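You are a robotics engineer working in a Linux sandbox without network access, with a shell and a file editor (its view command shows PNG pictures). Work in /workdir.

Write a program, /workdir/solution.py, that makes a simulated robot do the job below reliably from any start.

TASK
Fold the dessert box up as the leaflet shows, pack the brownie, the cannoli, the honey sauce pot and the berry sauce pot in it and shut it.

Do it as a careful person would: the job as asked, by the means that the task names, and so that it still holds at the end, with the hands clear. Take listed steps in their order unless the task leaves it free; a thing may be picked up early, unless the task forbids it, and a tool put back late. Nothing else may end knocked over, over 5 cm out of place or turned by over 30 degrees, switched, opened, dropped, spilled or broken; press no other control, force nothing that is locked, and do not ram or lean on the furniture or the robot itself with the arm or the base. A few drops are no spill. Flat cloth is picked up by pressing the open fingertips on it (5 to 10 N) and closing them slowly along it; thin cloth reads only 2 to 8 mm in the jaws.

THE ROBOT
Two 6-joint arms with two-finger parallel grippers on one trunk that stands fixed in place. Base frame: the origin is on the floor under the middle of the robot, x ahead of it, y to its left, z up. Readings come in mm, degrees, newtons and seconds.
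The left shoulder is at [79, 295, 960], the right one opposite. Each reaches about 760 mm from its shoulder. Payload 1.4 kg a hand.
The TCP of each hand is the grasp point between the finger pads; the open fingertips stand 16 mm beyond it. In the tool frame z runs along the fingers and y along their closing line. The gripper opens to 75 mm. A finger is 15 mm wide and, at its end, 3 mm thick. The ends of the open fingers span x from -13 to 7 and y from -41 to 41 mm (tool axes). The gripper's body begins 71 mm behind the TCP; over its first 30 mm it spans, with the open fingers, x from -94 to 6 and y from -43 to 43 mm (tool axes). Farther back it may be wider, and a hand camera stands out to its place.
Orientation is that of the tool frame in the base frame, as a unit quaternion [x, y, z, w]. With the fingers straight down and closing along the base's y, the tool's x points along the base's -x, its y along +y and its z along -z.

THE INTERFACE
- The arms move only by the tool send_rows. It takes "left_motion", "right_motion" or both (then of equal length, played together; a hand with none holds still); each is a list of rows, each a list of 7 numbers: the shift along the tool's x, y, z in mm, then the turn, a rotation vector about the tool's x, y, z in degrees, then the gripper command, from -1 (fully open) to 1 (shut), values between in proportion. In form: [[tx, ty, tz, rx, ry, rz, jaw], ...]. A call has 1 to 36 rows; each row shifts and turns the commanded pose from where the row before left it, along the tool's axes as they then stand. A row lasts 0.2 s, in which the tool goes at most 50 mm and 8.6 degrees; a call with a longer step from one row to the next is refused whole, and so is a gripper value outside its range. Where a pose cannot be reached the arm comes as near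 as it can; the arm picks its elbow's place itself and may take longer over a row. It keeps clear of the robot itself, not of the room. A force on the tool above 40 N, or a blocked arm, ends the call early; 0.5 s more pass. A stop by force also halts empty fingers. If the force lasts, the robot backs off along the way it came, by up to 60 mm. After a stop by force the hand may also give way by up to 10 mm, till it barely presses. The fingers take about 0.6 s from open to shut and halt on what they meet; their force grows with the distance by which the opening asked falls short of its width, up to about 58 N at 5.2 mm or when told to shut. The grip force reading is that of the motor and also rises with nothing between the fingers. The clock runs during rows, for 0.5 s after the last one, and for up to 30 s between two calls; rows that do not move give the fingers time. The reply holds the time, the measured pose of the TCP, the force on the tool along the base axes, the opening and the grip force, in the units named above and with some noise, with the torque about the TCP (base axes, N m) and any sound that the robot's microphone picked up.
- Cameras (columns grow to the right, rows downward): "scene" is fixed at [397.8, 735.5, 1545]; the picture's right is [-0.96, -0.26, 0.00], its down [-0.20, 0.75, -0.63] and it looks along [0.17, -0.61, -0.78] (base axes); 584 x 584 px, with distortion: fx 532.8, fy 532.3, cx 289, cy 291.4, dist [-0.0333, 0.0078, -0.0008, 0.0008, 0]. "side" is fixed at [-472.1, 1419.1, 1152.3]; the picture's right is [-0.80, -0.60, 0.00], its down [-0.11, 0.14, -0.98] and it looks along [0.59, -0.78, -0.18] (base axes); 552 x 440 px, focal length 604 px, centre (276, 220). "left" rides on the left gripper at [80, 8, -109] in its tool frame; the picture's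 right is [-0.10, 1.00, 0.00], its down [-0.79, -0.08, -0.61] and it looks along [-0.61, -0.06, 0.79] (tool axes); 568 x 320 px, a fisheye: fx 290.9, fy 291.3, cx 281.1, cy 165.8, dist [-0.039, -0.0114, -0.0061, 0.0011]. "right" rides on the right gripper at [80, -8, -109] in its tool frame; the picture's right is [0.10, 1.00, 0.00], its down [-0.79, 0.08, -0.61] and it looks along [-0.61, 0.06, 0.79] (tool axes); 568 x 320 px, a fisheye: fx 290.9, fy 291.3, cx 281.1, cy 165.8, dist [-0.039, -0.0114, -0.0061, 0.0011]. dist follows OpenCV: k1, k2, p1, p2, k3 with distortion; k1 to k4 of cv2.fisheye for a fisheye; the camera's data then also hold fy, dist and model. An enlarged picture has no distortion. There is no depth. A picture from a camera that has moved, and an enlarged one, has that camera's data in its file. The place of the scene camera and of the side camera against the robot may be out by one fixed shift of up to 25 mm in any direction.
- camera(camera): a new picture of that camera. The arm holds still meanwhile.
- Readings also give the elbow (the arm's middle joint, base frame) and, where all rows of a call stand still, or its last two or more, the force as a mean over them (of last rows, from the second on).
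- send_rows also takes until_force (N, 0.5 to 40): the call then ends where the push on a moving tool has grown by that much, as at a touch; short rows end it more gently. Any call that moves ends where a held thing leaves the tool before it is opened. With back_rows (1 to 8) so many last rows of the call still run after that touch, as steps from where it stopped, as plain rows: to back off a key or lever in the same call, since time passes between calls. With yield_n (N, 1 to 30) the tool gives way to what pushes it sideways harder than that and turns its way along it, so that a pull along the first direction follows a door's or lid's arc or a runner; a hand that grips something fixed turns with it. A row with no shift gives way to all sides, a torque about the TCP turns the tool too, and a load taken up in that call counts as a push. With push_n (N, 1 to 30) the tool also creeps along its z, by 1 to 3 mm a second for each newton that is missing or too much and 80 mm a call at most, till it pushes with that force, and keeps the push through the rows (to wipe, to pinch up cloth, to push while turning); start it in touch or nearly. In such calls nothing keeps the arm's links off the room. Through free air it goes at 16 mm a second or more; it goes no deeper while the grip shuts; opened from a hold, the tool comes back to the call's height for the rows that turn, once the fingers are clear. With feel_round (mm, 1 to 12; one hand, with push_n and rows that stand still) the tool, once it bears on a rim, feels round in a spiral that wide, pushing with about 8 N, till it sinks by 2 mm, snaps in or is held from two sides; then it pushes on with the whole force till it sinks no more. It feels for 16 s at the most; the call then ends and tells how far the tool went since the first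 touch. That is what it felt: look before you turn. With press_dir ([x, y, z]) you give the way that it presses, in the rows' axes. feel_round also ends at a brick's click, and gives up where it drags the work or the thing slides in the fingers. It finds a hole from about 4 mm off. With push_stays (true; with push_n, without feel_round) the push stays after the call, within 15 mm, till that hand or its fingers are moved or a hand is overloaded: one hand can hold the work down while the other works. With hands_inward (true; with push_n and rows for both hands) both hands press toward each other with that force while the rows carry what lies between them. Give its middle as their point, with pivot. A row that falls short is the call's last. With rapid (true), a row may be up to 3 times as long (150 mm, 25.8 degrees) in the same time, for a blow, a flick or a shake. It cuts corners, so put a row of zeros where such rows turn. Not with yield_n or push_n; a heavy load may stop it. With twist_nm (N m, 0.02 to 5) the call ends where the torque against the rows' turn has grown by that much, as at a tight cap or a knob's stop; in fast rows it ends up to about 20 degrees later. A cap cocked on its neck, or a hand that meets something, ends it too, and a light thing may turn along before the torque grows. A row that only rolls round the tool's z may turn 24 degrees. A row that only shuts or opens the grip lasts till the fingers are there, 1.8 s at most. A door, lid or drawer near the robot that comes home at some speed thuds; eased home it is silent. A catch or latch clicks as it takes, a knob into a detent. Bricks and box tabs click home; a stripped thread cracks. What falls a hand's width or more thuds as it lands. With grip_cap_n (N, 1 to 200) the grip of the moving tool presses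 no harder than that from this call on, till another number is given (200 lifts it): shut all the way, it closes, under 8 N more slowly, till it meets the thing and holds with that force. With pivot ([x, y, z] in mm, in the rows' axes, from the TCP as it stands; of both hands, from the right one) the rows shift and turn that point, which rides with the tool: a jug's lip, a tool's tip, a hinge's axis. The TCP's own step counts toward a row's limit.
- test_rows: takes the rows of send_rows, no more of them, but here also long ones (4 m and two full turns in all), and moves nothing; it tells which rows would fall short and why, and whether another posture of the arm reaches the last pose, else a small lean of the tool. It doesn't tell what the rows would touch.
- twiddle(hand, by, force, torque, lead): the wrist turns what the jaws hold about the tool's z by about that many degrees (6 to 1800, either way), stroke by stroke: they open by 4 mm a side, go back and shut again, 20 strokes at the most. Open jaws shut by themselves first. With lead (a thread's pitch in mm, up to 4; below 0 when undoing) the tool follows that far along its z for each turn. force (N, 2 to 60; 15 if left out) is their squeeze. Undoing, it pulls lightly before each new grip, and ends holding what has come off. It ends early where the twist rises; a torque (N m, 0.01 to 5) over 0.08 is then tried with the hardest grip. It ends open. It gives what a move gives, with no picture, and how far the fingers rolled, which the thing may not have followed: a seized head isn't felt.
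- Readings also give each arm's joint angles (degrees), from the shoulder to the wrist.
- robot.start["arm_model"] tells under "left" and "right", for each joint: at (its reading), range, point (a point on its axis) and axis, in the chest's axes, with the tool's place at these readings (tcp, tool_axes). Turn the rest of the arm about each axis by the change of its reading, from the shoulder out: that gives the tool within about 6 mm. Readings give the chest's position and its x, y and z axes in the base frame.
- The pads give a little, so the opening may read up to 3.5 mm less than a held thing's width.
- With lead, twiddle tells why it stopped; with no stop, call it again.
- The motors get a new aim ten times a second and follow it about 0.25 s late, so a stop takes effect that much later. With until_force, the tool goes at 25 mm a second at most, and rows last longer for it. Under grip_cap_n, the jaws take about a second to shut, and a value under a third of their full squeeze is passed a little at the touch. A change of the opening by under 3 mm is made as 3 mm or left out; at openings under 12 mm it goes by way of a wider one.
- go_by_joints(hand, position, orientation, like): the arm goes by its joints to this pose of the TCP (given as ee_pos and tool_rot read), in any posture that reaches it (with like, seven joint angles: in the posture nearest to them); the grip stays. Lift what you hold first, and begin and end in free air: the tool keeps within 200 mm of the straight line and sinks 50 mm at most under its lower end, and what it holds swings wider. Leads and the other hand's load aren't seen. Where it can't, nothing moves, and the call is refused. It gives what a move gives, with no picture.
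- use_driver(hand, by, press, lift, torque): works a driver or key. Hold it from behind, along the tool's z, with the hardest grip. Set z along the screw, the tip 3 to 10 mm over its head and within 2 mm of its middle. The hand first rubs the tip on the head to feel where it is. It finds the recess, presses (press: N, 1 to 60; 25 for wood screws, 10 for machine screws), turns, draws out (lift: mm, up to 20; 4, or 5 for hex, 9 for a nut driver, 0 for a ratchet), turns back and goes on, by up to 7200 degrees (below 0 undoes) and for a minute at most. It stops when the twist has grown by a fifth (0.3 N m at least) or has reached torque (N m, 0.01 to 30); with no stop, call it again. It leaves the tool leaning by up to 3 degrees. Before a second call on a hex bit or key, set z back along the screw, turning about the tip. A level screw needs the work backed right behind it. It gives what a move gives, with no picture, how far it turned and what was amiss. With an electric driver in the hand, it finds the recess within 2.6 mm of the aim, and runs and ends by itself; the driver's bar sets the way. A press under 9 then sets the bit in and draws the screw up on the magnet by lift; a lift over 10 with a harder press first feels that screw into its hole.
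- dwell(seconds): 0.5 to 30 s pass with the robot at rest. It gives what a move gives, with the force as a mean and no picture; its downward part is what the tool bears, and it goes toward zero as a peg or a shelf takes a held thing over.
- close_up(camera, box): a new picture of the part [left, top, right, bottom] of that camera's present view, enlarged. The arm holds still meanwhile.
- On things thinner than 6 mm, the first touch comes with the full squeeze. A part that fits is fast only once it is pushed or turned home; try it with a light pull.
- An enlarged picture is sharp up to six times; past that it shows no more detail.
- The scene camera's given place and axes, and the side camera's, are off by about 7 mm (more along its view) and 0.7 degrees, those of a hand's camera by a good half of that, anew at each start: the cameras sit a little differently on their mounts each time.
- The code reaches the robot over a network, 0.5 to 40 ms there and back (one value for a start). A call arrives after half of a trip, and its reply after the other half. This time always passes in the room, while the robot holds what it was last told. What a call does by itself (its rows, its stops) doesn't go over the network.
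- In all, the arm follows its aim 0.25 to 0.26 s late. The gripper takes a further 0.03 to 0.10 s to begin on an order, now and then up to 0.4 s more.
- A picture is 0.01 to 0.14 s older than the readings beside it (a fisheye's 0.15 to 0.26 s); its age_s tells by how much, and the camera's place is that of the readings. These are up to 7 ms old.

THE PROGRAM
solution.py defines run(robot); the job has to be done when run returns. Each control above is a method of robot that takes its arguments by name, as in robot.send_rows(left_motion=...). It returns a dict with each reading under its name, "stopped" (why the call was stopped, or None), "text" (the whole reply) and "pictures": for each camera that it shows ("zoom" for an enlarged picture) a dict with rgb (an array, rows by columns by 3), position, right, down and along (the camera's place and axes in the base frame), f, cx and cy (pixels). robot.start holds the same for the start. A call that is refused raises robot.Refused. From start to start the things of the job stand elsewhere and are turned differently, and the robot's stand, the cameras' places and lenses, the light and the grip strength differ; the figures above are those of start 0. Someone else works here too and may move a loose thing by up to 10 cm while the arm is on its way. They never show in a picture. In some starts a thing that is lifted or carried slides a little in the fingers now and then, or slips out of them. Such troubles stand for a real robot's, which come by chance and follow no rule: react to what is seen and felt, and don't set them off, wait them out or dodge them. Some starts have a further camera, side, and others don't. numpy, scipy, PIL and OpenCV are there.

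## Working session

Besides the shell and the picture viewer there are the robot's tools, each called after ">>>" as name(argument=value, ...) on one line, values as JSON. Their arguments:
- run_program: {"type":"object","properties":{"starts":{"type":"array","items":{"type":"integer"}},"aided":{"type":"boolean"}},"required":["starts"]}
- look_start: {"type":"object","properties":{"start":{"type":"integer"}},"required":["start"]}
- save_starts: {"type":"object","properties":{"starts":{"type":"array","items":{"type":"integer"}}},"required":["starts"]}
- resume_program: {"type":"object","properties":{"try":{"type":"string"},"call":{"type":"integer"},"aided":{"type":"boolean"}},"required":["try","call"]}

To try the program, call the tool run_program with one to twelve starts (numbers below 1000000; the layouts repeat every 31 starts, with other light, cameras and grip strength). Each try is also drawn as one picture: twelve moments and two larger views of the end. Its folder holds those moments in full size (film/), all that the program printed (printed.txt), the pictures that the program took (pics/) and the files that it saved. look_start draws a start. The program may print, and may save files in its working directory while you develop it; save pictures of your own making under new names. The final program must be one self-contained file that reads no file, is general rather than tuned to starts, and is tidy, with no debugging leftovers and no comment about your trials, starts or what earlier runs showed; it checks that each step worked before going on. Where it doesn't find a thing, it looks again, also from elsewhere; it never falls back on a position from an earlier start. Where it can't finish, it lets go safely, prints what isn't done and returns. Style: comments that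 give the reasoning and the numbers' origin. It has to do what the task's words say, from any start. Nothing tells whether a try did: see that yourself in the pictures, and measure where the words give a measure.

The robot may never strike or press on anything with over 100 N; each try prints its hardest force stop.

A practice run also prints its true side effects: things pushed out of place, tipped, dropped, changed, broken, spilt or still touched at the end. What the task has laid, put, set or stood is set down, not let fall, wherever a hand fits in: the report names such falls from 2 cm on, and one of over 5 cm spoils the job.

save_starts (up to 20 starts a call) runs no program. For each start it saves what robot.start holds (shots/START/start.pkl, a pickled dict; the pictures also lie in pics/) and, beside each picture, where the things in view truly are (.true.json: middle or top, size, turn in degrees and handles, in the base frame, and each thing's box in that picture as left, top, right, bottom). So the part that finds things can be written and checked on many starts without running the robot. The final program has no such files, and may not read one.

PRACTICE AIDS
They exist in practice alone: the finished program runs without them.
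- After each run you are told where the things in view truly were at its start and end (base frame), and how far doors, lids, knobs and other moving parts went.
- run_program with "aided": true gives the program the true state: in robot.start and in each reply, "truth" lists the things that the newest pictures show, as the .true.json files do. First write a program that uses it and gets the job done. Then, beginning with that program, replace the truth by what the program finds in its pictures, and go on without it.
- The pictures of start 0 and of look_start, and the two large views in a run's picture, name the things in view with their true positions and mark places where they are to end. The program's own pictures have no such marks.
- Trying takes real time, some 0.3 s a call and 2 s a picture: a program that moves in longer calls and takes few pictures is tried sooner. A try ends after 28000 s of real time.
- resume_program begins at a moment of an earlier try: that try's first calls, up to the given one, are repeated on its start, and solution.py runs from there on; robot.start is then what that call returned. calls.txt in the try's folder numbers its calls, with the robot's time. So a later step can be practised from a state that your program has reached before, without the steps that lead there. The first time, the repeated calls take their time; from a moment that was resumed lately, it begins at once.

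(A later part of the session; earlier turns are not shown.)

>>> run_program(starts=[21,6,1,14,24,19], aided=true)

```text
start 21: the program ran to its end; ended at 640 s after 422 calls; force stops 0; side effects: none; picture: runs/067_start21/film.png
truly, at the start (base frame, mm): dessert box middle [386.0, 152.0, 741.0], turned -87.0 degrees; brownie middle [471.0, -182.0, 762.0], turned -103.0 degrees; dessert box inside top [390.0, 152.0, 743.0], turned -87.0 degrees; cannoli middle [546.0, -178.0, 763.0], turned -91.0 degrees; honey sauce pot middle [399.0, -141.0, 762.0], turned -95.0 degrees; berry sauce pot middle [329.0, -190.0, 762.0], turned -95.0 degrees; dessert box front wall middle [290.0, 147.0, 741.0], turned to 0.0 degrees (shut 90.0, open 0.0); dessert box right front ear middle [297.0, 19.0, 741.0], turned to -0.0 degrees (shut 90.0, open 0.0); dessert box right outer wall middle [392.0, 16.0, 741.0], turned to 0.0 degrees (shut 90.0, open 0.0); dessert box left front ear middle [284.0, 276.0, 741.0], turned to -0.0 degrees (shut 90.0, open 0.0); dessert box left outer wall middle [379.0, 288.0, 741.0], turned to 0.0 degrees (shut 90.0, open 0.0); dessert box right wall top middle [394.0, -20.0, 741.0], turned to 0.0 degrees (shut 90.0, open 0.0); dessert box back wall middle [482.0, 157.0, 741.0], turned to -0.0 degrees (shut 90.0, open 0.0); dessert box left wall top middle [378.0, 324.0, 741.0], turned to 0.0 degrees (shut 90.0, open 0.0); dessert box right inner wall middle [396.0, -55.0, 741.0], turned to 0.0 degrees (shut 90.0, open 0.0); dessert box right back ear middle [487.0, 28.0, 741.0], turned to 0.0 degrees (shut 90.0, open 0.0)
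truly, at the end (base frame, mm): dessert box middle [550.0, 185.0, 741.0], turned -109.0 degrees; brownie middle [471.0, -182.0, 762.0], turned -103.0 degrees; dessert box inside top [554.0, 183.0, 743.0], turned -109.0 degrees; cannoli middle [546.0, -179.0, 763.0], turned -91.0 degrees; honey sauce pot middle [399.0, -141.0, 762.0], turned -95.0 degrees; berry sauce pot middle [329.0, -191.0, 762.0], turned -95.0 degrees; dessert box left front ear middle [513.0, 333.0, 766.0], turned to -0.0 degrees (shut 90.0, open 0.0); dessert box front wall middle [471.0, 212.0, 767.0], turned to 52.3 degrees (shut 90.0, open 0.0); dessert board middle [437.0, -170.0, 746.0], turned -95.0 degrees; dessert box left outer wall middle [594.0, 314.0, 742.0], turned to 0.0 degrees (shut 90.0, open 0.0); dessert box left wall top middle [605.0, 348.0, 742.0], turned to -0.0 degrees (shut 90.0, open 0.0); dessert box left inner wall middle [617.0, 381.0, 742.0], turned to -0.0 degrees (shut 90.0, open 0.0); dessert box tuck flap middle [597.0, 169.0, 945.0], turned to 64.5 degrees (shut 90.0, open 0.0); dessert box right front ear middle [456.0, 99.0, 782.0], turned to 67.0 degrees (shut 90.0, open 0.0); dessert box left lid wing middle [655.0, 272.0, 870.0], turned to 0.7 degrees (shut 90.0, open 0.0); dessert box lid middle [618.0, 162.0, 869.0], turned to -0.2 degrees (shut 90.0, open 0.0)
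truly, parts that move: dessert box front wall turns from 90 (shut) to 0 (open) degrees: 0 at the start, 0 to 90.4 on the way, 52.3 at the end; dessert box right front ear turns from 90 (shut) to 0 (open) degrees: -0 at the start, -0 to 144 on the way, 67 at the end; dessert box right outer wall turns from 90 (shut) to 0 (open) degrees: 0 at the start, -4 to 17.1 on the way, 4 at the end; dessert box left front ear turns from 90 (shut) to 0 (open) degrees: -0 at the start, -0 to -0 on the way, -0 at the end; dessert box left outer wall turns from 90 (shut) to 0 (open) degrees: 0 at the start, 0 to 0.7 on the way, 0 at the end; dessert box right wall top turns from 90 (shut) to 0 (open) degrees: 0 at the start, -0.2 to 42.8 on the way, 18.8 at the end; dessert box back wall turns from 90 (shut) to 0 (open) degrees: -0 at the start, -0.1 to 160.7 on the way, 86.8 at the end; dessert box left wall top turns from 90 (shut) to 0 (open) degrees: 0 at the start, 0 to 0.1 on the way, -0 at the end
ll
  until box [352. 150.   4.] off [1. 7. 2.] F=89 call 56 t90
# the tuck flap
  site (385,146,50) 17/70 n2
  release box [400. 159.  49.] off [15. 13. -1.] F=51
  until box [399. 160.  49.] off [-1.  1.  0.] tuck=70 call 87 t148
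# the back wall
  raise_back box [400. 158.  51.] off [ 1. -2.  2.] B=44 tuck=63
  until box [399. 157.  51.] off [-1. -1.  0.] B=96 lid=2 lbe=-36 rbe=-36 call 119 t203
# the right wall
  site (495,255,-22) 12/92 n32
  release box [492. 249. -22.] off [-3. -6.  0.] F=52 B=82
  arrange box [503. 249. -22.] off [ 8. -6.  0.] 
  until box [503. 249. -22.] off [0. 0. 0.] B=83 rfe=84 call 149 t268
  until box [503. 249. -22.] off [0. 0. 0.] B=81 rbe=77 call 158 t285
  until box [510. 247. -21.] off [3. 1. 0.] rO=2 rT=17 rI=-1 call 173 t306
  until box [515. 241. -21.] off [ 3.  1. -0.] rfe=67 rO=4 rT=18 rI=-1 call 188 t326
  until box [519. 236. -21.] off [ 2.  1. -0.] rO=4 rT=19 rI=-0 call 203 t347
  until box [522. 231. -21.] off [ 2.  1. -0.] rO=4 rT=18 rI=-0 call 218 t368
trying again: it did not take in 4 tries
  until box [522. 231. -21.] off [0. 0. 0.] rO=4 rT=18 rI=-0 call 222 t369
  until box [525. 225. -21.] off [ 2.  1. -0.] rO=4 rT=19 rI=-0 call 237 t390
  until box [528. 219. -21.] off [ 3.  1. -0.] rO=4 rT=19 rI=0 call 252 t411
  until box [530. 214. -21.] off [ 2.  2. -0.] rO=4 rT=19 rI=-0 call 267 t432
  until box [533. 209. -21.] off [ 3.  1. -0.] rO=4 rT=19 rI=-0 call 282 t452
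trying again: it did not take in 4 tries
  until box [533. 209. -21.] off [0. 0. 0.] rO=4 rT=19 rI=-0 call 286 t454
  until box [535. 204. -21.] off [ 2.  2. -0.] rO=4 rT=19 rI=-0 call 301 t475
  until box [537. 200. -21.] off [ 2.  2. -0.] rO=4 rT=19 rI=-0 call 316 t496
  until box [539. 196. -21.] off [ 1.  1. -0.] rO=4 rT=19 rI=-0 call 331 t518
  until box [539. 192. -21.] off [ 1.  1. -0.] rO=4 rT=19 rI=-0 call 346 t538
trying again: it did not take in 4 tries
  until box [539. 192. -21.] off [0. 0. 0.] rO=4 rT=19 rI=-0 call 350 t540
  until box [539. 188. -21.] off [ 1.  2. -0.] rO=4 rT=19 rI=-0 call 365 t561
  until box [541. 184. -21.] off [ 0.  2. -0.] rO=4 rT=19 rI=0 call 380 t582
  until box [541. 180. -21.] off [ 1.  1. -0.] rO=4 rT=19 rI=-0 call 395 t603
  until box [541. 176. -21.] off [ 2.  2. -0.] rO=4 rT=19 rI=-0 call 410 t625
trying again: it did not take in 4 tries
  until box [541. 176. -21.] off [0. 0. 0.] rO=4 rT=19 rI=-0 call 414 t626
STOPPED it did not take in 4 tries
  release box [539. 177. -21.] off [-2.  1.  0.] F=52

start 6: the program ran to its end; ended at 677 s after 449 calls; force stops 1, the hardest at 40 N; side effects: none; picture: runs/067_start6/film.png
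truly, at the start (base frame, mm): dessert box middle [380.0, 289.0, 741.0], turned -110.0 degrees; brownie middle [468.0, -105.0, 762.0], turned -90.0 degrees; dessert box inside top [383.0, 287.0, 743.0], turned -110.0 degrees; cannoli middle [541.0, -85.0, 763.0], turned -78.0 degrees; honey sauce pot middle [389.0, -82.0, 762.0], turned -82.0 degrees; berry sauce pot middle [333.0, -145.0, 762.0], turned -82.0 degrees; dessert box right outer wall middle [332.0, 161.0, 741.0], turned to 0.0 degrees (shut 90.0, open 0.0); dessert box right wall top middle [320.0, 127.0, 741.0], turned to 0.0 degrees (shut 90.0, open 0.0); dessert box right inner wall middle [308.0, 94.0, 741.0], turned to 0.0 degrees (shut 90.0, open 0.0); dessert box right front ear middle [246.0, 201.0, 741.0], turned to -0.0 degrees (shut 90.0, open 0.0); dessert box right back ear middle [424.0, 135.0, 741.0], turned to 0.0 degrees (shut 90.0, open 0.0); dessert box front wall middle [289.0, 322.0, 741.0], turned to 0.0 degrees (shut 90.0, open 0.0); dessert box back wall middle [470.0, 255.0, 741.0], turned to -0.0 degrees (shut 90.0, open 0.0); dessert box right lid wing middle [520.0, 113.0, 741.0], turned to 0.0 degrees (shut 90.0, open 0.0); dessert box lid middle [559.0, 222.0, 741.0], turned to -0.0 degrees (shut 90.0, open 0.0); dessert board middle [432.0, -101.0, 746.0], turned -82.0 degrees
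truly, at the end (base frame, mm): dessert box middle [386.0, 325.0, 741.0], turned -83.0 degrees; brownie middle [468.0, -105.0, 762.0], turned -90.0 degrees; dessert box inside top [390.0, 325.0, 743.0], turned -83.0 degrees; cannoli middle [541.0, -85.0, 763.0], turned -78.0 degrees; honey sauce pot middle [389.0, -82.0, 762.0], turned -82.0 degrees; berry sauce pot middle [333.0, -145.0, 762.0], turned -82.0 degrees; dessert box left front ear middle [294.0, 444.0, 769.0], turned to 0.0 degrees (shut 90.0, open 0.0); dessert box left lid wing middle [461.0, 451.0, 868.0], turned to 0.3 degrees (shut 90.0, open 0.0); dessert box tuck flap middle [463.0, 334.0, 945.0], turned to 64.4 degrees (shut 90.0, open 0.0); dessert box front wall middle [308.0, 316.0, 770.0], turned to 63.0 degrees (shut 90.0, open 0.0); dessert box lid middle [474.0, 335.0, 867.0], turned to -0.4 degrees (shut 90.0, open 0.0); dessert box left outer wall middle [371.0, 460.0, 742.0], turned to 0.0 degrees (shut 90.0, open 0.0); dessert box left wall top middle [367.0, 496.0, 742.0], turned to -0.0 degrees (shut 90.0, open 0.0); dessert box left inner wall middle [363.0, 531.0, 742.0], turned to -0.0 degrees (shut 90.0, open 0.0); dessert box left back ear middle [450.0, 460.0, 770.0], turned to -17.8 degrees (shut 90.0, open 0.0); dessert box back wall middle [456.0, 333.0, 774.0], turned to 79.0 degrees (shut 90.0, open 0.0)
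truly, parts that move: dessert box right outer wall turns from 90 (shut) to 0 (open) degrees: 0 at the start, 0 to 9 on the way, 0 at the end; dessert box right wall top turns from 90 (shut) to 0 (open) degrees: 0 at the start, -0.1 to 28.7 on the way, 9.3 at the end; dessert box right inner wall turns from 90 (shut) to 0 (open) degrees: 0 at the start, -1.4 to 14.3 on the way, -1.1 at the end; dessert box right front ear turns from 90 (shut) to 0 (open) degrees: -0 at the start, -0.2 to 144.6 on the way, 67.4 at the end; dessert box right back ear turns from 90 (shut) to 0 (open) degrees: 0 at the start, -52.4 to 136.7 on the way, 78.9 at the end; dessert box front wall turns from 90 (shut) to 0 (open) degrees: 0 at the start, 0 to 122.8 on the way, 63 at the end; dessert box back wall turns from 90 (shut) to 0 (open) degrees: -0 at the start, -0.4 to 154.6 on the way, 79 at the end; dessert box right lid wing turns from 90 (shut) to 0 (open) degrees: 0 at the start, -2.2 to 0.1 on the way, -1.2 at the end
85,166,62) 16/28 n3
  release box [370. 240.  21.] off [14.  6. -0.] F=63
  release box [388. 178.  61.] off [ 3. 12. -1.] F=63
  until box [387. 178.  61.] off [-1. -0.  0.] tuck=45 call 117 t192
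  until box [388. 180.  61.] off [1. 2. 0.] tuck=68 call 137 t229
# the back wall
  raise_back box [388. 179.  61.] off [ 0. -1.  0.] B=43 tuck=64
  until box [387. 179.  61.] off [-1. -0.  0.] B=92 lid=-0 lbe=-24 rbe=-24 call 169 t284
# the right wall
  site (405,315,-4) 18/110 n26
  release box [389. 307.  -4.] off [-16.  -8.   0.] F=63 B=82
  arrange box [396. 314.  -4.] off [-9. -1.  0.] 
  until box [396. 314.  -4.] off [0. 0. 0.] B=82 rfe=84 call 199 t340
  until box [396. 314.  -4.] off [0. 0. 0.] B=79 rbe=35 call 208 t356
  until box [396. 314.  -4.] off [0. 0. 0.] B=78 rbe=35 call 217 t370
  until box [396. 314.  -4.] off [0. 0. 0.] B=78 rbe=34 call 226 t384
  until box [396. 314.  -4.] off [0. 0. 0.] B=78 rbe=12 call 235 t397
trying again: it did not take in 4 tries
  until box [396. 314.  -4.] off [0. 0. 0.] rbe=31 rO=0 rT=-0 rI=0 call 240 t401
  until box [395. 314.  -4.] off [-1. -0.  0.] B=78 rbe=79 call 249 t414
  until box [394. 316.  -3.] off [-2.  4.  0.] rO=0 rT=7 rI=-1 call 264 t435
  until box [392. 316.  -2.] off [-2.  3.  0.] rO=0 rT=8 rI=-1 call 279 t456
  until box [390. 317.  -1.] off [-3.  2.  0.] rO=0 rT=8 rI=-1 call 294 t476
  until box [387. 318.   0.] off [-3.  2.  0.] rO=0 rT=8 rI=-1 call 309 t496
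trying again: it did not take in 4 tries
  until box [387. 318.   0.] off [0. 0. 0.] rO=0 rT=8 rI=-1 call 313 t498
  until box [385. 319.   1.] off [-2.  3.  1.] rO=-0 rT=9 rI=-1 call 328 t518
  until box [384. 319.   1.] off [-3.  2. -0.] rO=-0 rT=9 rI=-1 call 343 t539
  until box [383. 320.   2.] off [-3.  3.  0.] rO=0 rT=9 rI=-1 call 358 t559
  until box [381. 321.   3.] off [-3.  3.  1.] rO=0 rT=9 rI=-1 call 373 t580
trying again: it did not take in 4 tries
  until box [381. 321.   3.] off [0. 0. 0.] rO=0 rT=9 rI=-1 call 377 t581
  until box [380. 321.   4.] off [-3.  2.  1.] rO=0 rT=9 rI=-1 call 392 t602
  until box [378. 321.   4.] off [-3.  2. -0.] rO=0 rT=9 rI=-1 call 407 t622
  until box [376. 320.   5.] off [-4.  2.  0.] rO=0 rT=9 rI=-1 call 422 t642
  until box [374. 320.   6.] off [-4.  2.  1.] rO=-0 rT=9 rI=-1 call 437 t662
trying again: it did not take in 4 tries
  until box [374. 320.   6.] off [0. 0. 0.] rO=-0 rT=9 rI=-1 call 441 t664
STOPPED it did not take in 4 tries
  release box [372. 320.   7.] off [-2. -0.  1.] F=63

start 1: the program ran to its end; ended at 334 s after 206 calls; force stops 1, the hardest at 40 N; side effects: none; picture: runs/067_start1/film.png
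truly, at the start (base frame, mm): dessert box middle [357.0, 297.0, 741.0], turned -77.0 degrees; brownie middle [434.0, -118.0, 762.0], turned -102.0 degrees; dessert box inside top [361.0, 297.0, 743.0], turned -77.0 degrees; cannoli middle [510.0, -113.0, 763.0], turned -90.0 degrees; honey sauce pot middle [361.0, -78.0, 762.0], turned -94.0 degrees; berry sauce pot middle [293.0, -129.0, 762.0], turned -94.0 degrees; dessert board middle [400.0, -106.0, 746.0], turned -94.0 degrees; dessert box right outer wall middle [387.0, 164.0, 741.0], turned to 0.0 degrees (shut 90.0, open 0.0); dessert box right front ear middle [293.0, 150.0, 741.0], turned to -0.0 degrees (shut 90.0, open 0.0); dessert box front wall middle [263.0, 275.0, 741.0], turned to 0.0 degrees (shut 90.0, open 0.0); dessert box right wall top middle [395.0, 129.0, 741.0], turned to 0.0 degrees (shut 90.0, open 0.0); dessert box right inner wall middle [403.0, 94.0, 741.0], turned to 0.0 degrees (shut 90.0, open 0.0); dessert box right back ear middle [478.0, 192.0, 741.0], turned to 0.0 degrees (shut 90.0, open 0.0); dessert box back wall middle [452.0, 318.0, 741.0], turned to -0.0 degrees (shut 90.0, open 0.0); dessert box left front ear middle [236.0, 401.0, 741.0], turned to -0.0 degrees (shut 90.0, open 0.0); dessert box left outer wall middle [327.0, 429.0, 741.0], turned to 0.0 degrees (shut 90.0, open 0.0)
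truly, at the end (base frame, mm): dessert box middle [440.0, 213.0, 741.0], turned -44.0 degrees; brownie middle [434.0, -118.0, 762.0], turned -102.0 degrees; dessert box inside top [443.0, 216.0, 743.0], turned -44.0 degrees; cannoli middle [510.0, -113.0, 763.0], turned -90.0 degrees; honey sauce pot middle [361.0, -78.0, 762.0], turned -94.0 degrees; berry sauce pot middle [293.0, -129.0, 762.0], turned -94.0 degrees; dessert box left lid wing middle [412.0, 351.0, 832.0], turned to -11.6 degrees (shut 90.0, open 0.0); dessert box left inner wall middle [291.0, 357.0, 742.0], turned to 0.0 degrees (shut 90.0, open 0.0); dessert box left wall top middle [316.0, 333.0, 742.0], turned to -0.0 degrees (shut 90.0, open 0.0); dessert box left back ear middle [409.0, 367.0, 760.0], turned to -0.0 degrees (shut 90.0, open 0.0); dessert box left outer wall middle [342.0, 308.0, 742.0], turned to 0.0 degrees (shut 90.0, open 0.0); dessert box left front ear middle [290.0, 243.0, 766.0], turned to -0.0 degrees (shut 90.0, open 0.0); dessert box tuck flap middle [446.0, 220.0, 866.0], turned to 70.9 degrees (shut 90.0, open 0.0); dessert box lid middle [493.0, 268.0, 828.0], turned to 93.2 degrees (shut 90.0, open 0.0); dessert box back wall middle [502.0, 278.0, 761.0], turned to 36.7 degrees (shut 90.0, open 0.0); dessert box front wall middle [382.0, 153.0, 767.0], turned to 52.4 degrees (shut 90.0, open 0.0)
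truly, parts that move: dessert box right outer wall turns from 90 (shut) to 0 (open) degrees: 0 at the start, 0 to 2 on the way, 0 at the end; dessert box right front ear turns from 90 (shut) to 0 (open) degrees: -0 at the start, -0 to -0 on the way, 0 at the end; dessert box front wall turns from 90 (shut) to 0 (open) degrees: 0 at the start, 0 to 118.1 on the way, 52.4 at the end; dessert box right wall top turns from 90 (shut) to 0 (open) degrees: 0 at the start, -0.2 to 0.7 on the way, -0.1 at the end; dessert box right inner wall turns from 90 (shut) to 0 (open) degrees: 0 at the start, 0 to 0.6 on the way, 0.1 at the end; dessert box right back ear turns from 90 (shut) to 0 (open) degrees: 0 at the start, 0 to 1.3 on the way, 0.9 at the end; dessert box back wall turns from 90 (shut) to 0 (open) degrees: -0 at the start, -0.1 to 89.9 on the way, 36.7 at the end; dessert box left front ear turns from 90 (shut) to 0 (open) degrees: -0 at the start, -0 to -0 on the way, -0 at the end
# finding the blank
trying again: the right arm is not calibrated
found [346.  291.7  13. ] T [-11.   -5.3   0. ] edge 180.0 ['side'] cpu 4
  until box [346. 292.  13.] off [ 0.  0. -0.]  call 52 t74
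# the front wall
  !! 66 curl stopped in row 1 (left hand): the force on the tool passed its limit at 40 N (the readings are from after the 
trying again: stopped in row 1 (left hand): the force on the tool passed its limit at 40 N (the readings are from after the stop); the commanded pose is now the measured one
  until box [340. 289.  12.] off [-6. -3. -1.] F=25 call 73 t107
  until box [329. 278.  11.] off [1. 1. 0.] F=90 call 87 t128
# the tuck flap
  site (370,146,56) 16/22 n4
  release box [374. 156.  56.] off [ 4. 10.  0.] F=62
  until box [377. 162.  56.] off [3. 6. 0.] tuck=70 call 119 t185
# the back wall
  raise_back box [376. 159.  58.] off [-1. -3.  2.] B=49 tuck=66
  until box [421. 212.  41.] off [ 45.  53. -17.] B=38 lid=92 lbe=-0 rbe=1 rw=-9 call 151 t240
  site (385,146,62) 17/46 n2
  release box [395. 158.  61.] off [10. 12. -1.] F=62
  !! 166 raise_back stopped in row 6 (right hand): the arm was blocked (hand on something outside); the commanded pose is now the 
trying again: stopped in row 6 (right hand): the arm was blocked (hand on something outside); the commanded pose is now the measured one
  until box [394. 161.  61.] off [-1.  3.  0.] B=42 lid=89 lbe=-0 rbe=1 call 173 t275
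  !! 176 raise_back stopped in row 6 (right hand): the arm was blocked (hand on something outside); the commanded pose is now the 
trying again: stopped in row 6 (right hand): the arm was blocked (hand on something outside); the commanded pose is now the measured one
  until box [393. 161.  61.] off [-1. -0.  0.] B=42 lid=89 lbe=-0 rbe=1 call 183 t290
  until box [429. 208.  46.] off [ 36.  47. -15.] B=23 lid=93 lbe=-0 rbe=1 call 204 t328
STOPPED it did not take in 4 tries

start 14: the program ran to its end; ended at 814 s after 472 calls; force stops 0; side effects: none; picture: runs/067_start14/film.png
truly, at the start (base frame, mm): dessert box middle [472.0, 198.0, 741.0], turned -87.0 degrees; brownie middle [507.0, -161.0, 762.0], turned 66.0 degrees; dessert box inside top [476.0, 198.0, 743.0], turned -87.0 degrees; cannoli middle [432.0, -151.0, 763.0], turned 78.0 degrees; honey sauce pot middle [570.0, -215.0, 762.0], turned 74.0 degrees; berry sauce pot middle [647.0, -180.0, 762.0], turned 74.0 degrees; dessert box right front ear middle [383.0, 65.0, 741.0], turned to -0.0 degrees (shut 90.0, open 0.0); dessert box front wall middle [376.0, 194.0, 741.0], turned to 0.0 degrees (shut 90.0, open 0.0); dessert box right outer wall middle [479.0, 62.0, 741.0], turned to 0.0 degrees (shut 90.0, open 0.0); dessert box right wall top middle [480.0, 27.0, 741.0], turned to 0.0 degrees (shut 90.0, open 0.0); dessert box right inner wall middle [482.0, -9.0, 741.0], turned to 0.0 degrees (shut 90.0, open 0.0); dessert box left front ear middle [370.0, 322.0, 741.0], turned to -0.0 degrees (shut 90.0, open 0.0); dessert box right back ear middle [573.0, 74.0, 741.0], turned to 0.0 degrees (shut 90.0, open 0.0); dessert box back wall middle [568.0, 203.0,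 741.0], turned to -0.0 degrees (shut 90.0, open 0.0); dessert box left outer wall middle [465.0, 334.0, 741.0], turned to 0.0 degrees (shut 90.0, open 0.0); dessert box left wall top middle [463.0, 370.0, 741.0], turned to 0.0 degrees (shut 90.0, open 0.0)
truly, at the end (base frame, mm): dessert box middle [433.0, 218.0, 741.0], turned -102.0 degrees; brownie middle [507.0, -161.0, 762.0], turned 66.0 degrees; dessert box inside top [437.0, 218.0, 743.0], turned -102.0 degrees; cannoli middle [432.0, -151.0, 763.0], turned 78.0 degrees; honey sauce pot middle [570.0, -215.0, 762.0], turned 74.0 degrees; berry sauce pot middle [647.0, -180.0, 762.0], turned 74.0 degrees; dessert box left front ear middle [377.0, 362.0, 765.0], turned to 0.0 degrees (shut 90.0, open 0.0); dessert box front wall middle [350.0, 236.0, 766.0], turned to 48.3 degrees (shut 90.0, open 0.0); dessert box left wall top middle [468.0, 387.0, 742.0], turned to -0.0 degrees (shut 90.0, open 0.0); dessert box left inner wall middle [476.0, 421.0, 742.0], turned to -0.0 degrees (shut 90.0, open 0.0); dessert box left outer wall middle [461.0, 351.0, 742.0], turned to 0.4 degrees (shut 90.0, open 0.0); dessert box left lid wing middle [542.0, 315.0, 868.0], turned to 0.3 degrees (shut 90.0, open 0.0); dessert box tuck flap middle [507.0, 203.0, 945.0], turned to 66.1 degrees (shut 90.0, open 0.0); dessert box left back ear middle [541.0, 322.0, 770.0], turned to -33.3 degrees (shut 90.0, open 0.0); dessert box lid middle [518.0, 201.0, 867.0], turned to -3.7 degrees (shut 90.0, open 0.0); dessert box right front ear middle [348.0, 124.0, 783.0], turned to 70.1 degrees (shut 90.0, open 0.0)
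truly, parts that move: dessert box right front ear turns from 90 (shut) to 0 (open) degrees: -0 at the start, -0 to 150.2 on the way, 70.1 at the end; dessert box front wall turns from 90 (shut) to 0 (open) degrees: 0 at the start, 0 to 95 on the way, 48.3 at the end; dessert box right outer wall turns from 90 (shut) to 0 (open) degrees: 0 at the start, -0.3 to 0.5 on the way, 0 at the end; dessert box right wall top turns from 90 (shut) to 0 (open) degrees: 0 at the start, -0.2 to 0 on the way, -0.2 at the end; dessert box right inner wall turns from 90 (shut) to 0 (open) degrees: 0 at the start, 0 to 0.2 on the way, 0.1 at the end; dessert box left front ear turns from 90 (shut) to 0 (open) degrees: -0 at the start, -0 to 0.1 on the way, 0 at the end; dessert box right back ear turns from 90 (shut) to 0 (open) degrees: 0 at the start, -71.5 to 61.3 on the way, 30.6 at the end; dessert box back wall turns from 90 (shut) to 0 (open) degrees: -0 at the start, -0.2 to 160.3 on the way, 81.8 at the end
easured one
  until box [450.  84.  57.] off [0. 0. 0.] B=-0 lid=0 lbe=0 rbe=0 call 185 t314
  !! 188 raise_back stopped in row 6 (right hand): the arm was blocked (hand on something outside); the commanded pose is now the 
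trying again: stopped in row 6 (right hand): the arm was blocked (hand on something outside); the commanded pose is now the measured one
  until box [449.  85.  57.] off [-1.  1.  0.] B=-0 lid=0 lbe=0 rbe=0 call 195 t330
  raise_back box [449.  83.  58.] off [-0. -2.  1.] B=42 tuck=65
  until box [449.  82.  58.] off [-0. -1.  0.] B=95 lid=-4 lbe=-35 rbe=-35 call 228 t386
# the right wall
  site (420,215,-10) 15/50 n6
  release box [413. 212. -12.] off [-7. -3. -2.] F=48
  arrange box [422. 211. -11.] off [ 2. -4. -1.] 
  until box [422. 211. -11.] off [0. 0. 0.] B=86 rfe=87 call 262 t442
  until box [422. 211. -11.] off [0. 0. 0.] B=84 rbe=14 call 273 t464
  until box [422. 212. -11.] off [0. 1. 0.] B=83 rbe=24 call 284 t487
  until box [421. 212. -11.] off [-1.  0.  0.] B=83 rbe=8 call 295 t508
  until box [421. 212. -11.] off [0. 0. 0.] B=82 rbe=18 call 306 t530
trying again: it did not take in 4 tries
  until box [421. 212. -11.] off [0. 0. 0.] rO=0 rT=-0 rI=0 call 312 t532
  until box [423. 213. -11.] off [2. 1. 0.] B=81 rbe=10 call 323 t554
  until box [424. 213. -10.] off [1. 1. 1.] B=82 rbe=10 call 334 t576
  until box [424. 213. -10.] off [0. 0. 0.] B=81 rbe=5 call 345 t597
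  until box [424. 213. -10.] off [0. 0. 0.] B=81 rbe=6 call 356 t618
trying again: it did not take in 4 tries
  until box [424. 213. -10.] off [0. 0. 0.] rO=0 rT=-0 rI=0 call 362 t621
  until box [424. 213. -11.] off [ 0.  0. -1.] B=81 rbe=4 call 373 t642
  until box [424. 213. -11.] off [0. 0. 0.] B=81 rbe=14 call 384 t664
  until box [424. 213. -11.] off [0. 0. 0.] B=81 rbe=11 call 395 t685
  until box [425. 214. -10.] off [1. 1. 1.] B=81 rbe=11 call 406 t707
trying again: it did not take in 4 tries
  until box [425. 214. -10.] off [0. 0. 0.] rO=0 rT=-0 rI=0 call 412 t709
  until box [425. 214. -11.] off [ 0.  0. -1.] B=81 rbe=4 call 423 t731
  until box [425. 214. -11.] off [0. 0. 0.] B=81 rbe=20 call 434 t753
  until box [425. 214. -11.] off [0. 0. 0.] B=81 rbe=22 call 445 t775
  until box [425. 214. -11.] off [0. 0. 0.] B=81 rbe=11 call 456 t796
trying again: it did not take in 4 tries
  until box [425. 214. -11.] off [0. 0. 0.] rO=0 rT=-0 rI=0 call 462 t798
STOPPED it did not take in 4 tries
  release box [423. 214. -13.] off [-2. -1. -2.] F=48 rbe=31

start 24: the program ran to its end; ended at 388 s after 231 calls; force stops 1, the hardest at 40 N; side effects: none; picture: runs/067_start24/film.png
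truly, at the start (base frame, mm): dessert box middle [316.0, 212.0, 741.0], turned -112.0 degrees; brownie middle [421.0, -176.0, 762.0], turned -99.0 degrees; dessert box inside top [319.0, 211.0, 743.0], turned -112.0 degrees; cannoli middle [496.0, -167.0, 763.0], turned -87.0 degrees; honey sauce pot middle [347.0, -140.0, 762.0], turned -91.0 degrees; berry sauce pot middle [281.0, -194.0, 762.0], turned -91.0 degrees; dessert box right outer wall middle [265.0, 86.0, 741.0], turned to 0.0 degrees (shut 90.0, open 0.0); dessert box right wall top middle [252.0, 52.0, 741.0], turned to 0.0 degrees (shut 90.0, open 0.0); dessert box right inner wall middle [239.0, 20.0, 741.0], turned to 0.0 degrees (shut 90.0, open 0.0); dessert box right front ear middle [180.0, 128.0, 741.0], turned to -0.0 degrees (shut 90.0, open 0.0); dessert box right back ear middle [357.0, 57.0, 741.0], turned to 0.0 degrees (shut 90.0, open 0.0); dessert box front wall middle [226.0, 248.0, 741.0], turned to 0.0 degrees (shut 90.0, open 0.0); dessert box back wall middle [405.0, 177.0, 741.0], turned to -0.0 degrees (shut 90.0, open 0.0); dessert box right lid wing middle [452.0, 33.0, 741.0], turned to 0.0 degrees (shut 90.0, open 0.0); dessert box lid middle [494.0, 142.0, 741.0], turned to -0.0 degrees (shut 90.0, open 0.0); dessert box left outer wall middle [366.0, 339.0, 741.0], turned to 0.0 degrees (shut 90.0, open 0.0)
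truly, at the end (base frame, mm): dessert box middle [341.0, 117.0, 742.0], turned -24.0 degrees; brownie middle [421.0, -176.0, 762.0], turned -99.0 degrees; dessert box inside top [343.0, 120.0, 743.0], turned -24.0 degrees; cannoli middle [496.0, -167.0, 763.0], turned -87.0 degrees; honey sauce pot middle [347.0, -140.0, 762.0], turned -91.0 degrees; berry sauce pot middle [281.0, -194.0, 762.0], turned -91.0 degrees; dessert box left lid wing middle [292.0, 289.0, 818.0], turned to 0.2 degrees (shut 90.0, open 0.0); dessert box tuck flap middle [392.0, 227.0, 894.0], turned to 66.2 degrees (shut 90.0, open 0.0); dessert box left back ear middle [263.0, 256.0, 748.0], turned to 0.6 degrees (shut 90.0, open 0.0); dessert box lid middle [398.0, 241.0, 817.0], turned to 69.3 degrees (shut 90.0, open 0.0); dessert box back wall middle [381.0, 204.0, 748.0], turned to 12.0 degrees (shut 90.0, open 0.0); dessert box left inner wall middle [153.0, 202.0, 742.0], turned to -0.1 degrees (shut 90.0, open 0.0); dessert box left wall top middle [185.0, 188.0, 742.0], turned to -0.0 degrees (shut 90.0, open 0.0); dessert box left outer wall middle [218.0, 173.0, 742.0], turned to 0.1 degrees (shut 90.0, open 0.0); dessert board middle [386.0, -166.0, 746.0], turned -91.0 degrees; dessert box right lid wing middle [504.0, 194.0, 818.0], turned to -1.3 degrees (shut 90.0, open 0.0)
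truly, parts that move: dessert box right outer wall turns from 90 (shut) to 0 (open) degrees: 0 at the start, -4.2 to 1.5 on the way, 0 at the end; dessert box right wall top turns from 90 (shut) to 0 (open) degrees: 0 at the start, -0.5 to 2.2 on the way, -0.2 at the end; dessert box right inner wall turns from 90 (shut) to 0 (open) degrees: 0 at the start, 0 to 3.1 on the way, 0.2 at the end; dessert box right front ear turns from 90 (shut) to 0 (open) degrees: -0 at the start, -0 to -0 on the way, -0 at the end; dessert box right back ear turns from 90 (shut) to 0 (open) degrees: 0 at the start, 0 to 0.1 on the way, 0.1 at the end; dessert box front wall turns from 90 (shut) to 0 (open) degrees: 0 at the start, 0 to 116.2 on the way, 59.2 at the end; dessert box back wall turns from 90 (shut) to 0 (open) degrees: -0 at the start, -0.2 to 126.3 on the way, 12 at the end; dessert box right lid wing turns from 90 (shut) to 0 (open) degrees: 0 at the start, -1.4 to 0.2 on the way, -1.3 at the end
# finding the blank
trying again: the right arm is not calibrated
found [315.7 208.2 -22.3] T [-0.8 -4.2 -0.3] edge 188.0 ['scene', 'side'] cpu 3
  until box [316. 208. -22.] off [0. 0. 0.]  call 52 t77
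# the front wall
  until box [302. 222. -22.] off [-3.  1.  0.] F=89 call 80 t127
# the tuck flap
  site (370,146,50) 13/62 n3
  release box [352. 190.  12.] off [16.  6. -2.] F=60
  release box [361. 146.  50.] off [-9.  0. -0.] F=60
  until box [363. 145.  50.] off [ 2. -1.  0.] tuck=42 call 123 t206
  until box [364. 147.  50.] off [1. 2. 0.] tuck=66 call 143 t242
# the back wall
  raise_back box [361. 144.  52.] off [-3. -3.  2.] B=43 tuck=64
  until box [350. 124.  59.] off [-11. -20.   7.] B=69 lid=-8 lbe=1 rbe=0 call 175 t299
  !! 184 raise_back stopped in row 1 (left hand): the force on the tool passed its limit at 40 N (the readings are from after the 
trying again: stopped in row 1 (left hand): the force on the tool passed its limit at 40 N (the readings are from after the stop); the commanded pose is now the measured one
  until box [339. 112.  65.] off [-11. -12.   6.] B=33 lid=61 lbe=1 rbe=0 call 195 t329
  until box [340. 112.  65.] off [ 1. -0.  0.] B=12 lid=69 lbe=1 rbe=0 call 215 t362
trying again: the pinch has missed the tuck flap
  until box [340. 113.  66.] off [0. 1. 1.] B=12 lid=69 lbe=1 rbe=0 call 229 t381
STOPPED it did not take in 4 tries

start 19: the program ran to its end; ended at 514 s after 317 calls; force stops 1, the hardest at 40 N; side effects: none; picture: runs/067_start19/film.png
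truly, at the start (base frame, mm): dessert box middle [414.0, 41.0, 741.0], turned -97.0 degrees; brownie middle [485.0, -306.0, 762.0], turned -39.0 degrees; dessert box inside top [418.0, 41.0, 743.0], turned -97.0 degrees; cannoli middle [516.0, -237.0, 763.0], turned -27.0 degrees; honey sauce pot middle [416.0, -352.0, 762.0], turned -31.0 degrees; berry sauce pot middle [429.0, -436.0, 762.0], turned -31.0 degrees; dessert box front wall middle [319.0, 53.0, 741.0], turned to 0.0 degrees (shut 90.0, open 0.0); dessert box right front ear middle [304.0, -75.0, 741.0], turned to -0.0 degrees (shut 90.0, open 0.0); dessert box left front ear middle [335.0, 181.0, 741.0], turned to -0.0 degrees (shut 90.0, open 0.0); dessert box right outer wall middle [398.0, -94.0, 741.0], turned to 0.0 degrees (shut 90.0, open 0.0); dessert box right wall top middle [394.0, -129.0, 741.0], turned to 0.0 degrees (shut 90.0, open 0.0); dessert box left outer wall middle [431.0, 176.0, 741.0], turned to 0.0 degrees (shut 90.0, open 0.0); dessert box right inner wall middle [389.0, -164.0, 741.0], turned to 0.0 degrees (shut 90.0, open 0.0); dessert box back wall middle [510.0, 30.0, 741.0], turned to -0.0 degrees (shut 90.0, open 0.0); dessert box left wall top middle [435.0, 212.0, 741.0], turned to 0.0 degrees (shut 90.0, open 0.0); dessert box right back ear middle [493.0, -98.0, 741.0], turned to 0.0 degrees (shut 90.0, open 0.0)
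truly, at the end (base frame, mm): dessert box middle [395.0, 142.0, 741.0], turned -105.0 degrees; brownie middle [485.0, -306.0, 762.0], turned -39.0 degrees; dessert box inside top [399.0, 141.0, 743.0], turned -105.0 degrees; cannoli middle [516.0, -237.0, 763.0], turned -27.0 degrees; honey sauce pot middle [416.0, -352.0, 762.0], turned -31.0 degrees; berry sauce pot middle [429.0, -436.0, 762.0], turned -31.0 degrees; dessert box left front ear middle [352.0, 286.0, 769.0], turned to -0.4 degrees (shut 90.0, open 0.0); dessert box left inner wall middle [448.0, 342.0, 744.0], turned to 1.0 degrees (shut 90.0, open 0.0); dessert box left wall top middle [439.0, 308.0, 742.0], turned to 1.2 degrees (shut 90.0, open 0.0); dessert box left outer wall middle [430.0, 273.0, 742.0], turned to 0.6 degrees (shut 90.0, open 0.0); dessert board middle [458.0, -331.0, 746.0], turned -31.0 degrees; dessert box left lid wing middle [500.0, 234.0, 869.0], turned to 0.9 degrees (shut 90.0, open 0.0); dessert box front wall middle [319.0, 162.0, 770.0], turned to 62.5 degrees (shut 90.0, open 0.0); dessert box left back ear middle [507.0, 241.0, 771.0], turned to -31.9 degrees (shut 90.0, open 0.0); dessert box tuck flap middle [454.0, 126.0, 946.0], turned to 63.1 degrees (shut 90.0, open 0.0); dessert box lid middle [471.0, 122.0, 868.0], turned to -0.5 degrees (shut 90.0, open 0.0)
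truly, parts that move: dessert box front wall turns from 90 (shut) to 0 (open) degrees: 0 at the start, 0 to 113.6 on the way, 62.5 at the end; dessert box right front ear turns from 90 (shut) to 0 (open) degrees: -0 at the start, -0 to 155.4 on the way, 72.8 at the end; dessert box left front ear turns from 90 (shut) to 0 (open) degrees: -0 at the start, -2.4 to 0.8 on the way, -0.4 at the end; dessert box right outer wall turns from 90 (shut) to 0 (open) degrees: 0 at the start, -28.8 to 90.4 on the way, 0 at the end; dessert box right wall top turns from 90 (shut) to 0 (open) degrees: 0 at the start, -0.2 to 116 on the way, 61.5 at the end; dessert box left outer wall turns from 90 (shut) to 0 (open) degrees: 0 at the start, 0 to 2.3 on the way, 0.6 at the end; dessert box right inner wall turns from 90 (shut) to 0 (open) degrees: 0 at the start, -0.1 to 42.4 on the way, 26.1 at the end; dessert box back wall turns from 90 (shut) to 0 (open) degrees: -0 at the start, -0.2 to 161.7 on the way, 84 at the end
# finding the blank
found [406.9  45.6  -6.2] T [-7.9  4.4  0.8] edge 228.0 ['scene', 'side'] cpu 3
  until box [407.  46.  -6.] off [0. 0. 0.]  call 35 t49
# the front wall
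  !! 53 curl stopped in row 2 (left hand): the force on the tool passed its limit at 40 N (the readings are from after the 
trying again: stopped in row 2 (left hand): the force on the tool passed its limit at 40 N (the readings are from after the stop); the commanded pose is now the measured one
  until box [400.  48.  -5.] off [-7.  3.  1.] F=29 call 60 t90
  until box [406.  48.  -6.] off [-1.  3. -0.] F=90 call 83 t131
# the tuck flap
  site (385,146,50) 17/72 n2
  release box [390. 152.  50.] off [ 5.  6. -0.] F=62
  until box [392. 154.  50.] off [2. 2. 0.] tuck=45 call 114 t187
  until box [392. 161.  50.] off [-0.  7.  0.] tuck=68 call 134 t223
# the back wall
  raise_back box [391. 157.  52.] off [-1. -4.  2.] B=44 tuck=61
  until box [390. 155.  52.] off [-1. -2.  0.] B=98 lid=0 lbe=-40 rbe=-40 call 166 t278
# the right wall
  site (420,175,-4) 10/112 n47
  release box [419. 173.  -4.] off [-1. -2. -0.] F=62 B=85
  arrange box [423. 167.  -5.] off [ 3. -8. -1.] 
  until box [424. 168.  -4.] off [1. 1. 1.] B=86 rfe=91 call 201 t336
  until box [423. 169.  -4.] off [-1.  1.  0.] B=82 rbe=85 call 212 t358
  until box [425. 168.  -3.] off [ 0. -5.  1.] rO=90 rT=56 rI=2 call 229 t385
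  !! 238 roll_side stopped in row 5 (right hand): the arm was blocked; the commanded pose is now the measured one
trying again: stopped in row 5 (right hand): the arm was blocked; the commanded pose is now the measured one
  until box [425. 168.  -5.] off [ 0.  0. -2.] rfe=77 rbe=61 rO=12 rT=63 rI=27 call 246 t410
  arrange box [425. 168.  -5.] off [0. 0. 0.] 
  !! 260 roll_side stopped in row 4 (right hand): the arm was blocked; the commanded pose is now the measured one
trying again: stopped in row 4 (right hand): the arm was blocked; the commanded pose is now the measured one
  until box [424. 164.  -7.] off [-1. -4. -2.] rO=-0 rT=62 rI=26 call 268 t439
  arrange box [424. 163.  -7.] off [ 0. -1.  0.] 
  until box [419. 159. -10.] off [-5. -4. -3.] rO=-1 rT=62 rI=26 call 290 t469
  until box [386. 149. -14.] off [-34.  -9.  -4.] rO=-29 rT=62 rI=27 call 306 t497
STOPPED it did not take in 4 tries
  release box [387. 146. -14.] off [ 1. -3.  0.] F=62 rfe=73
```

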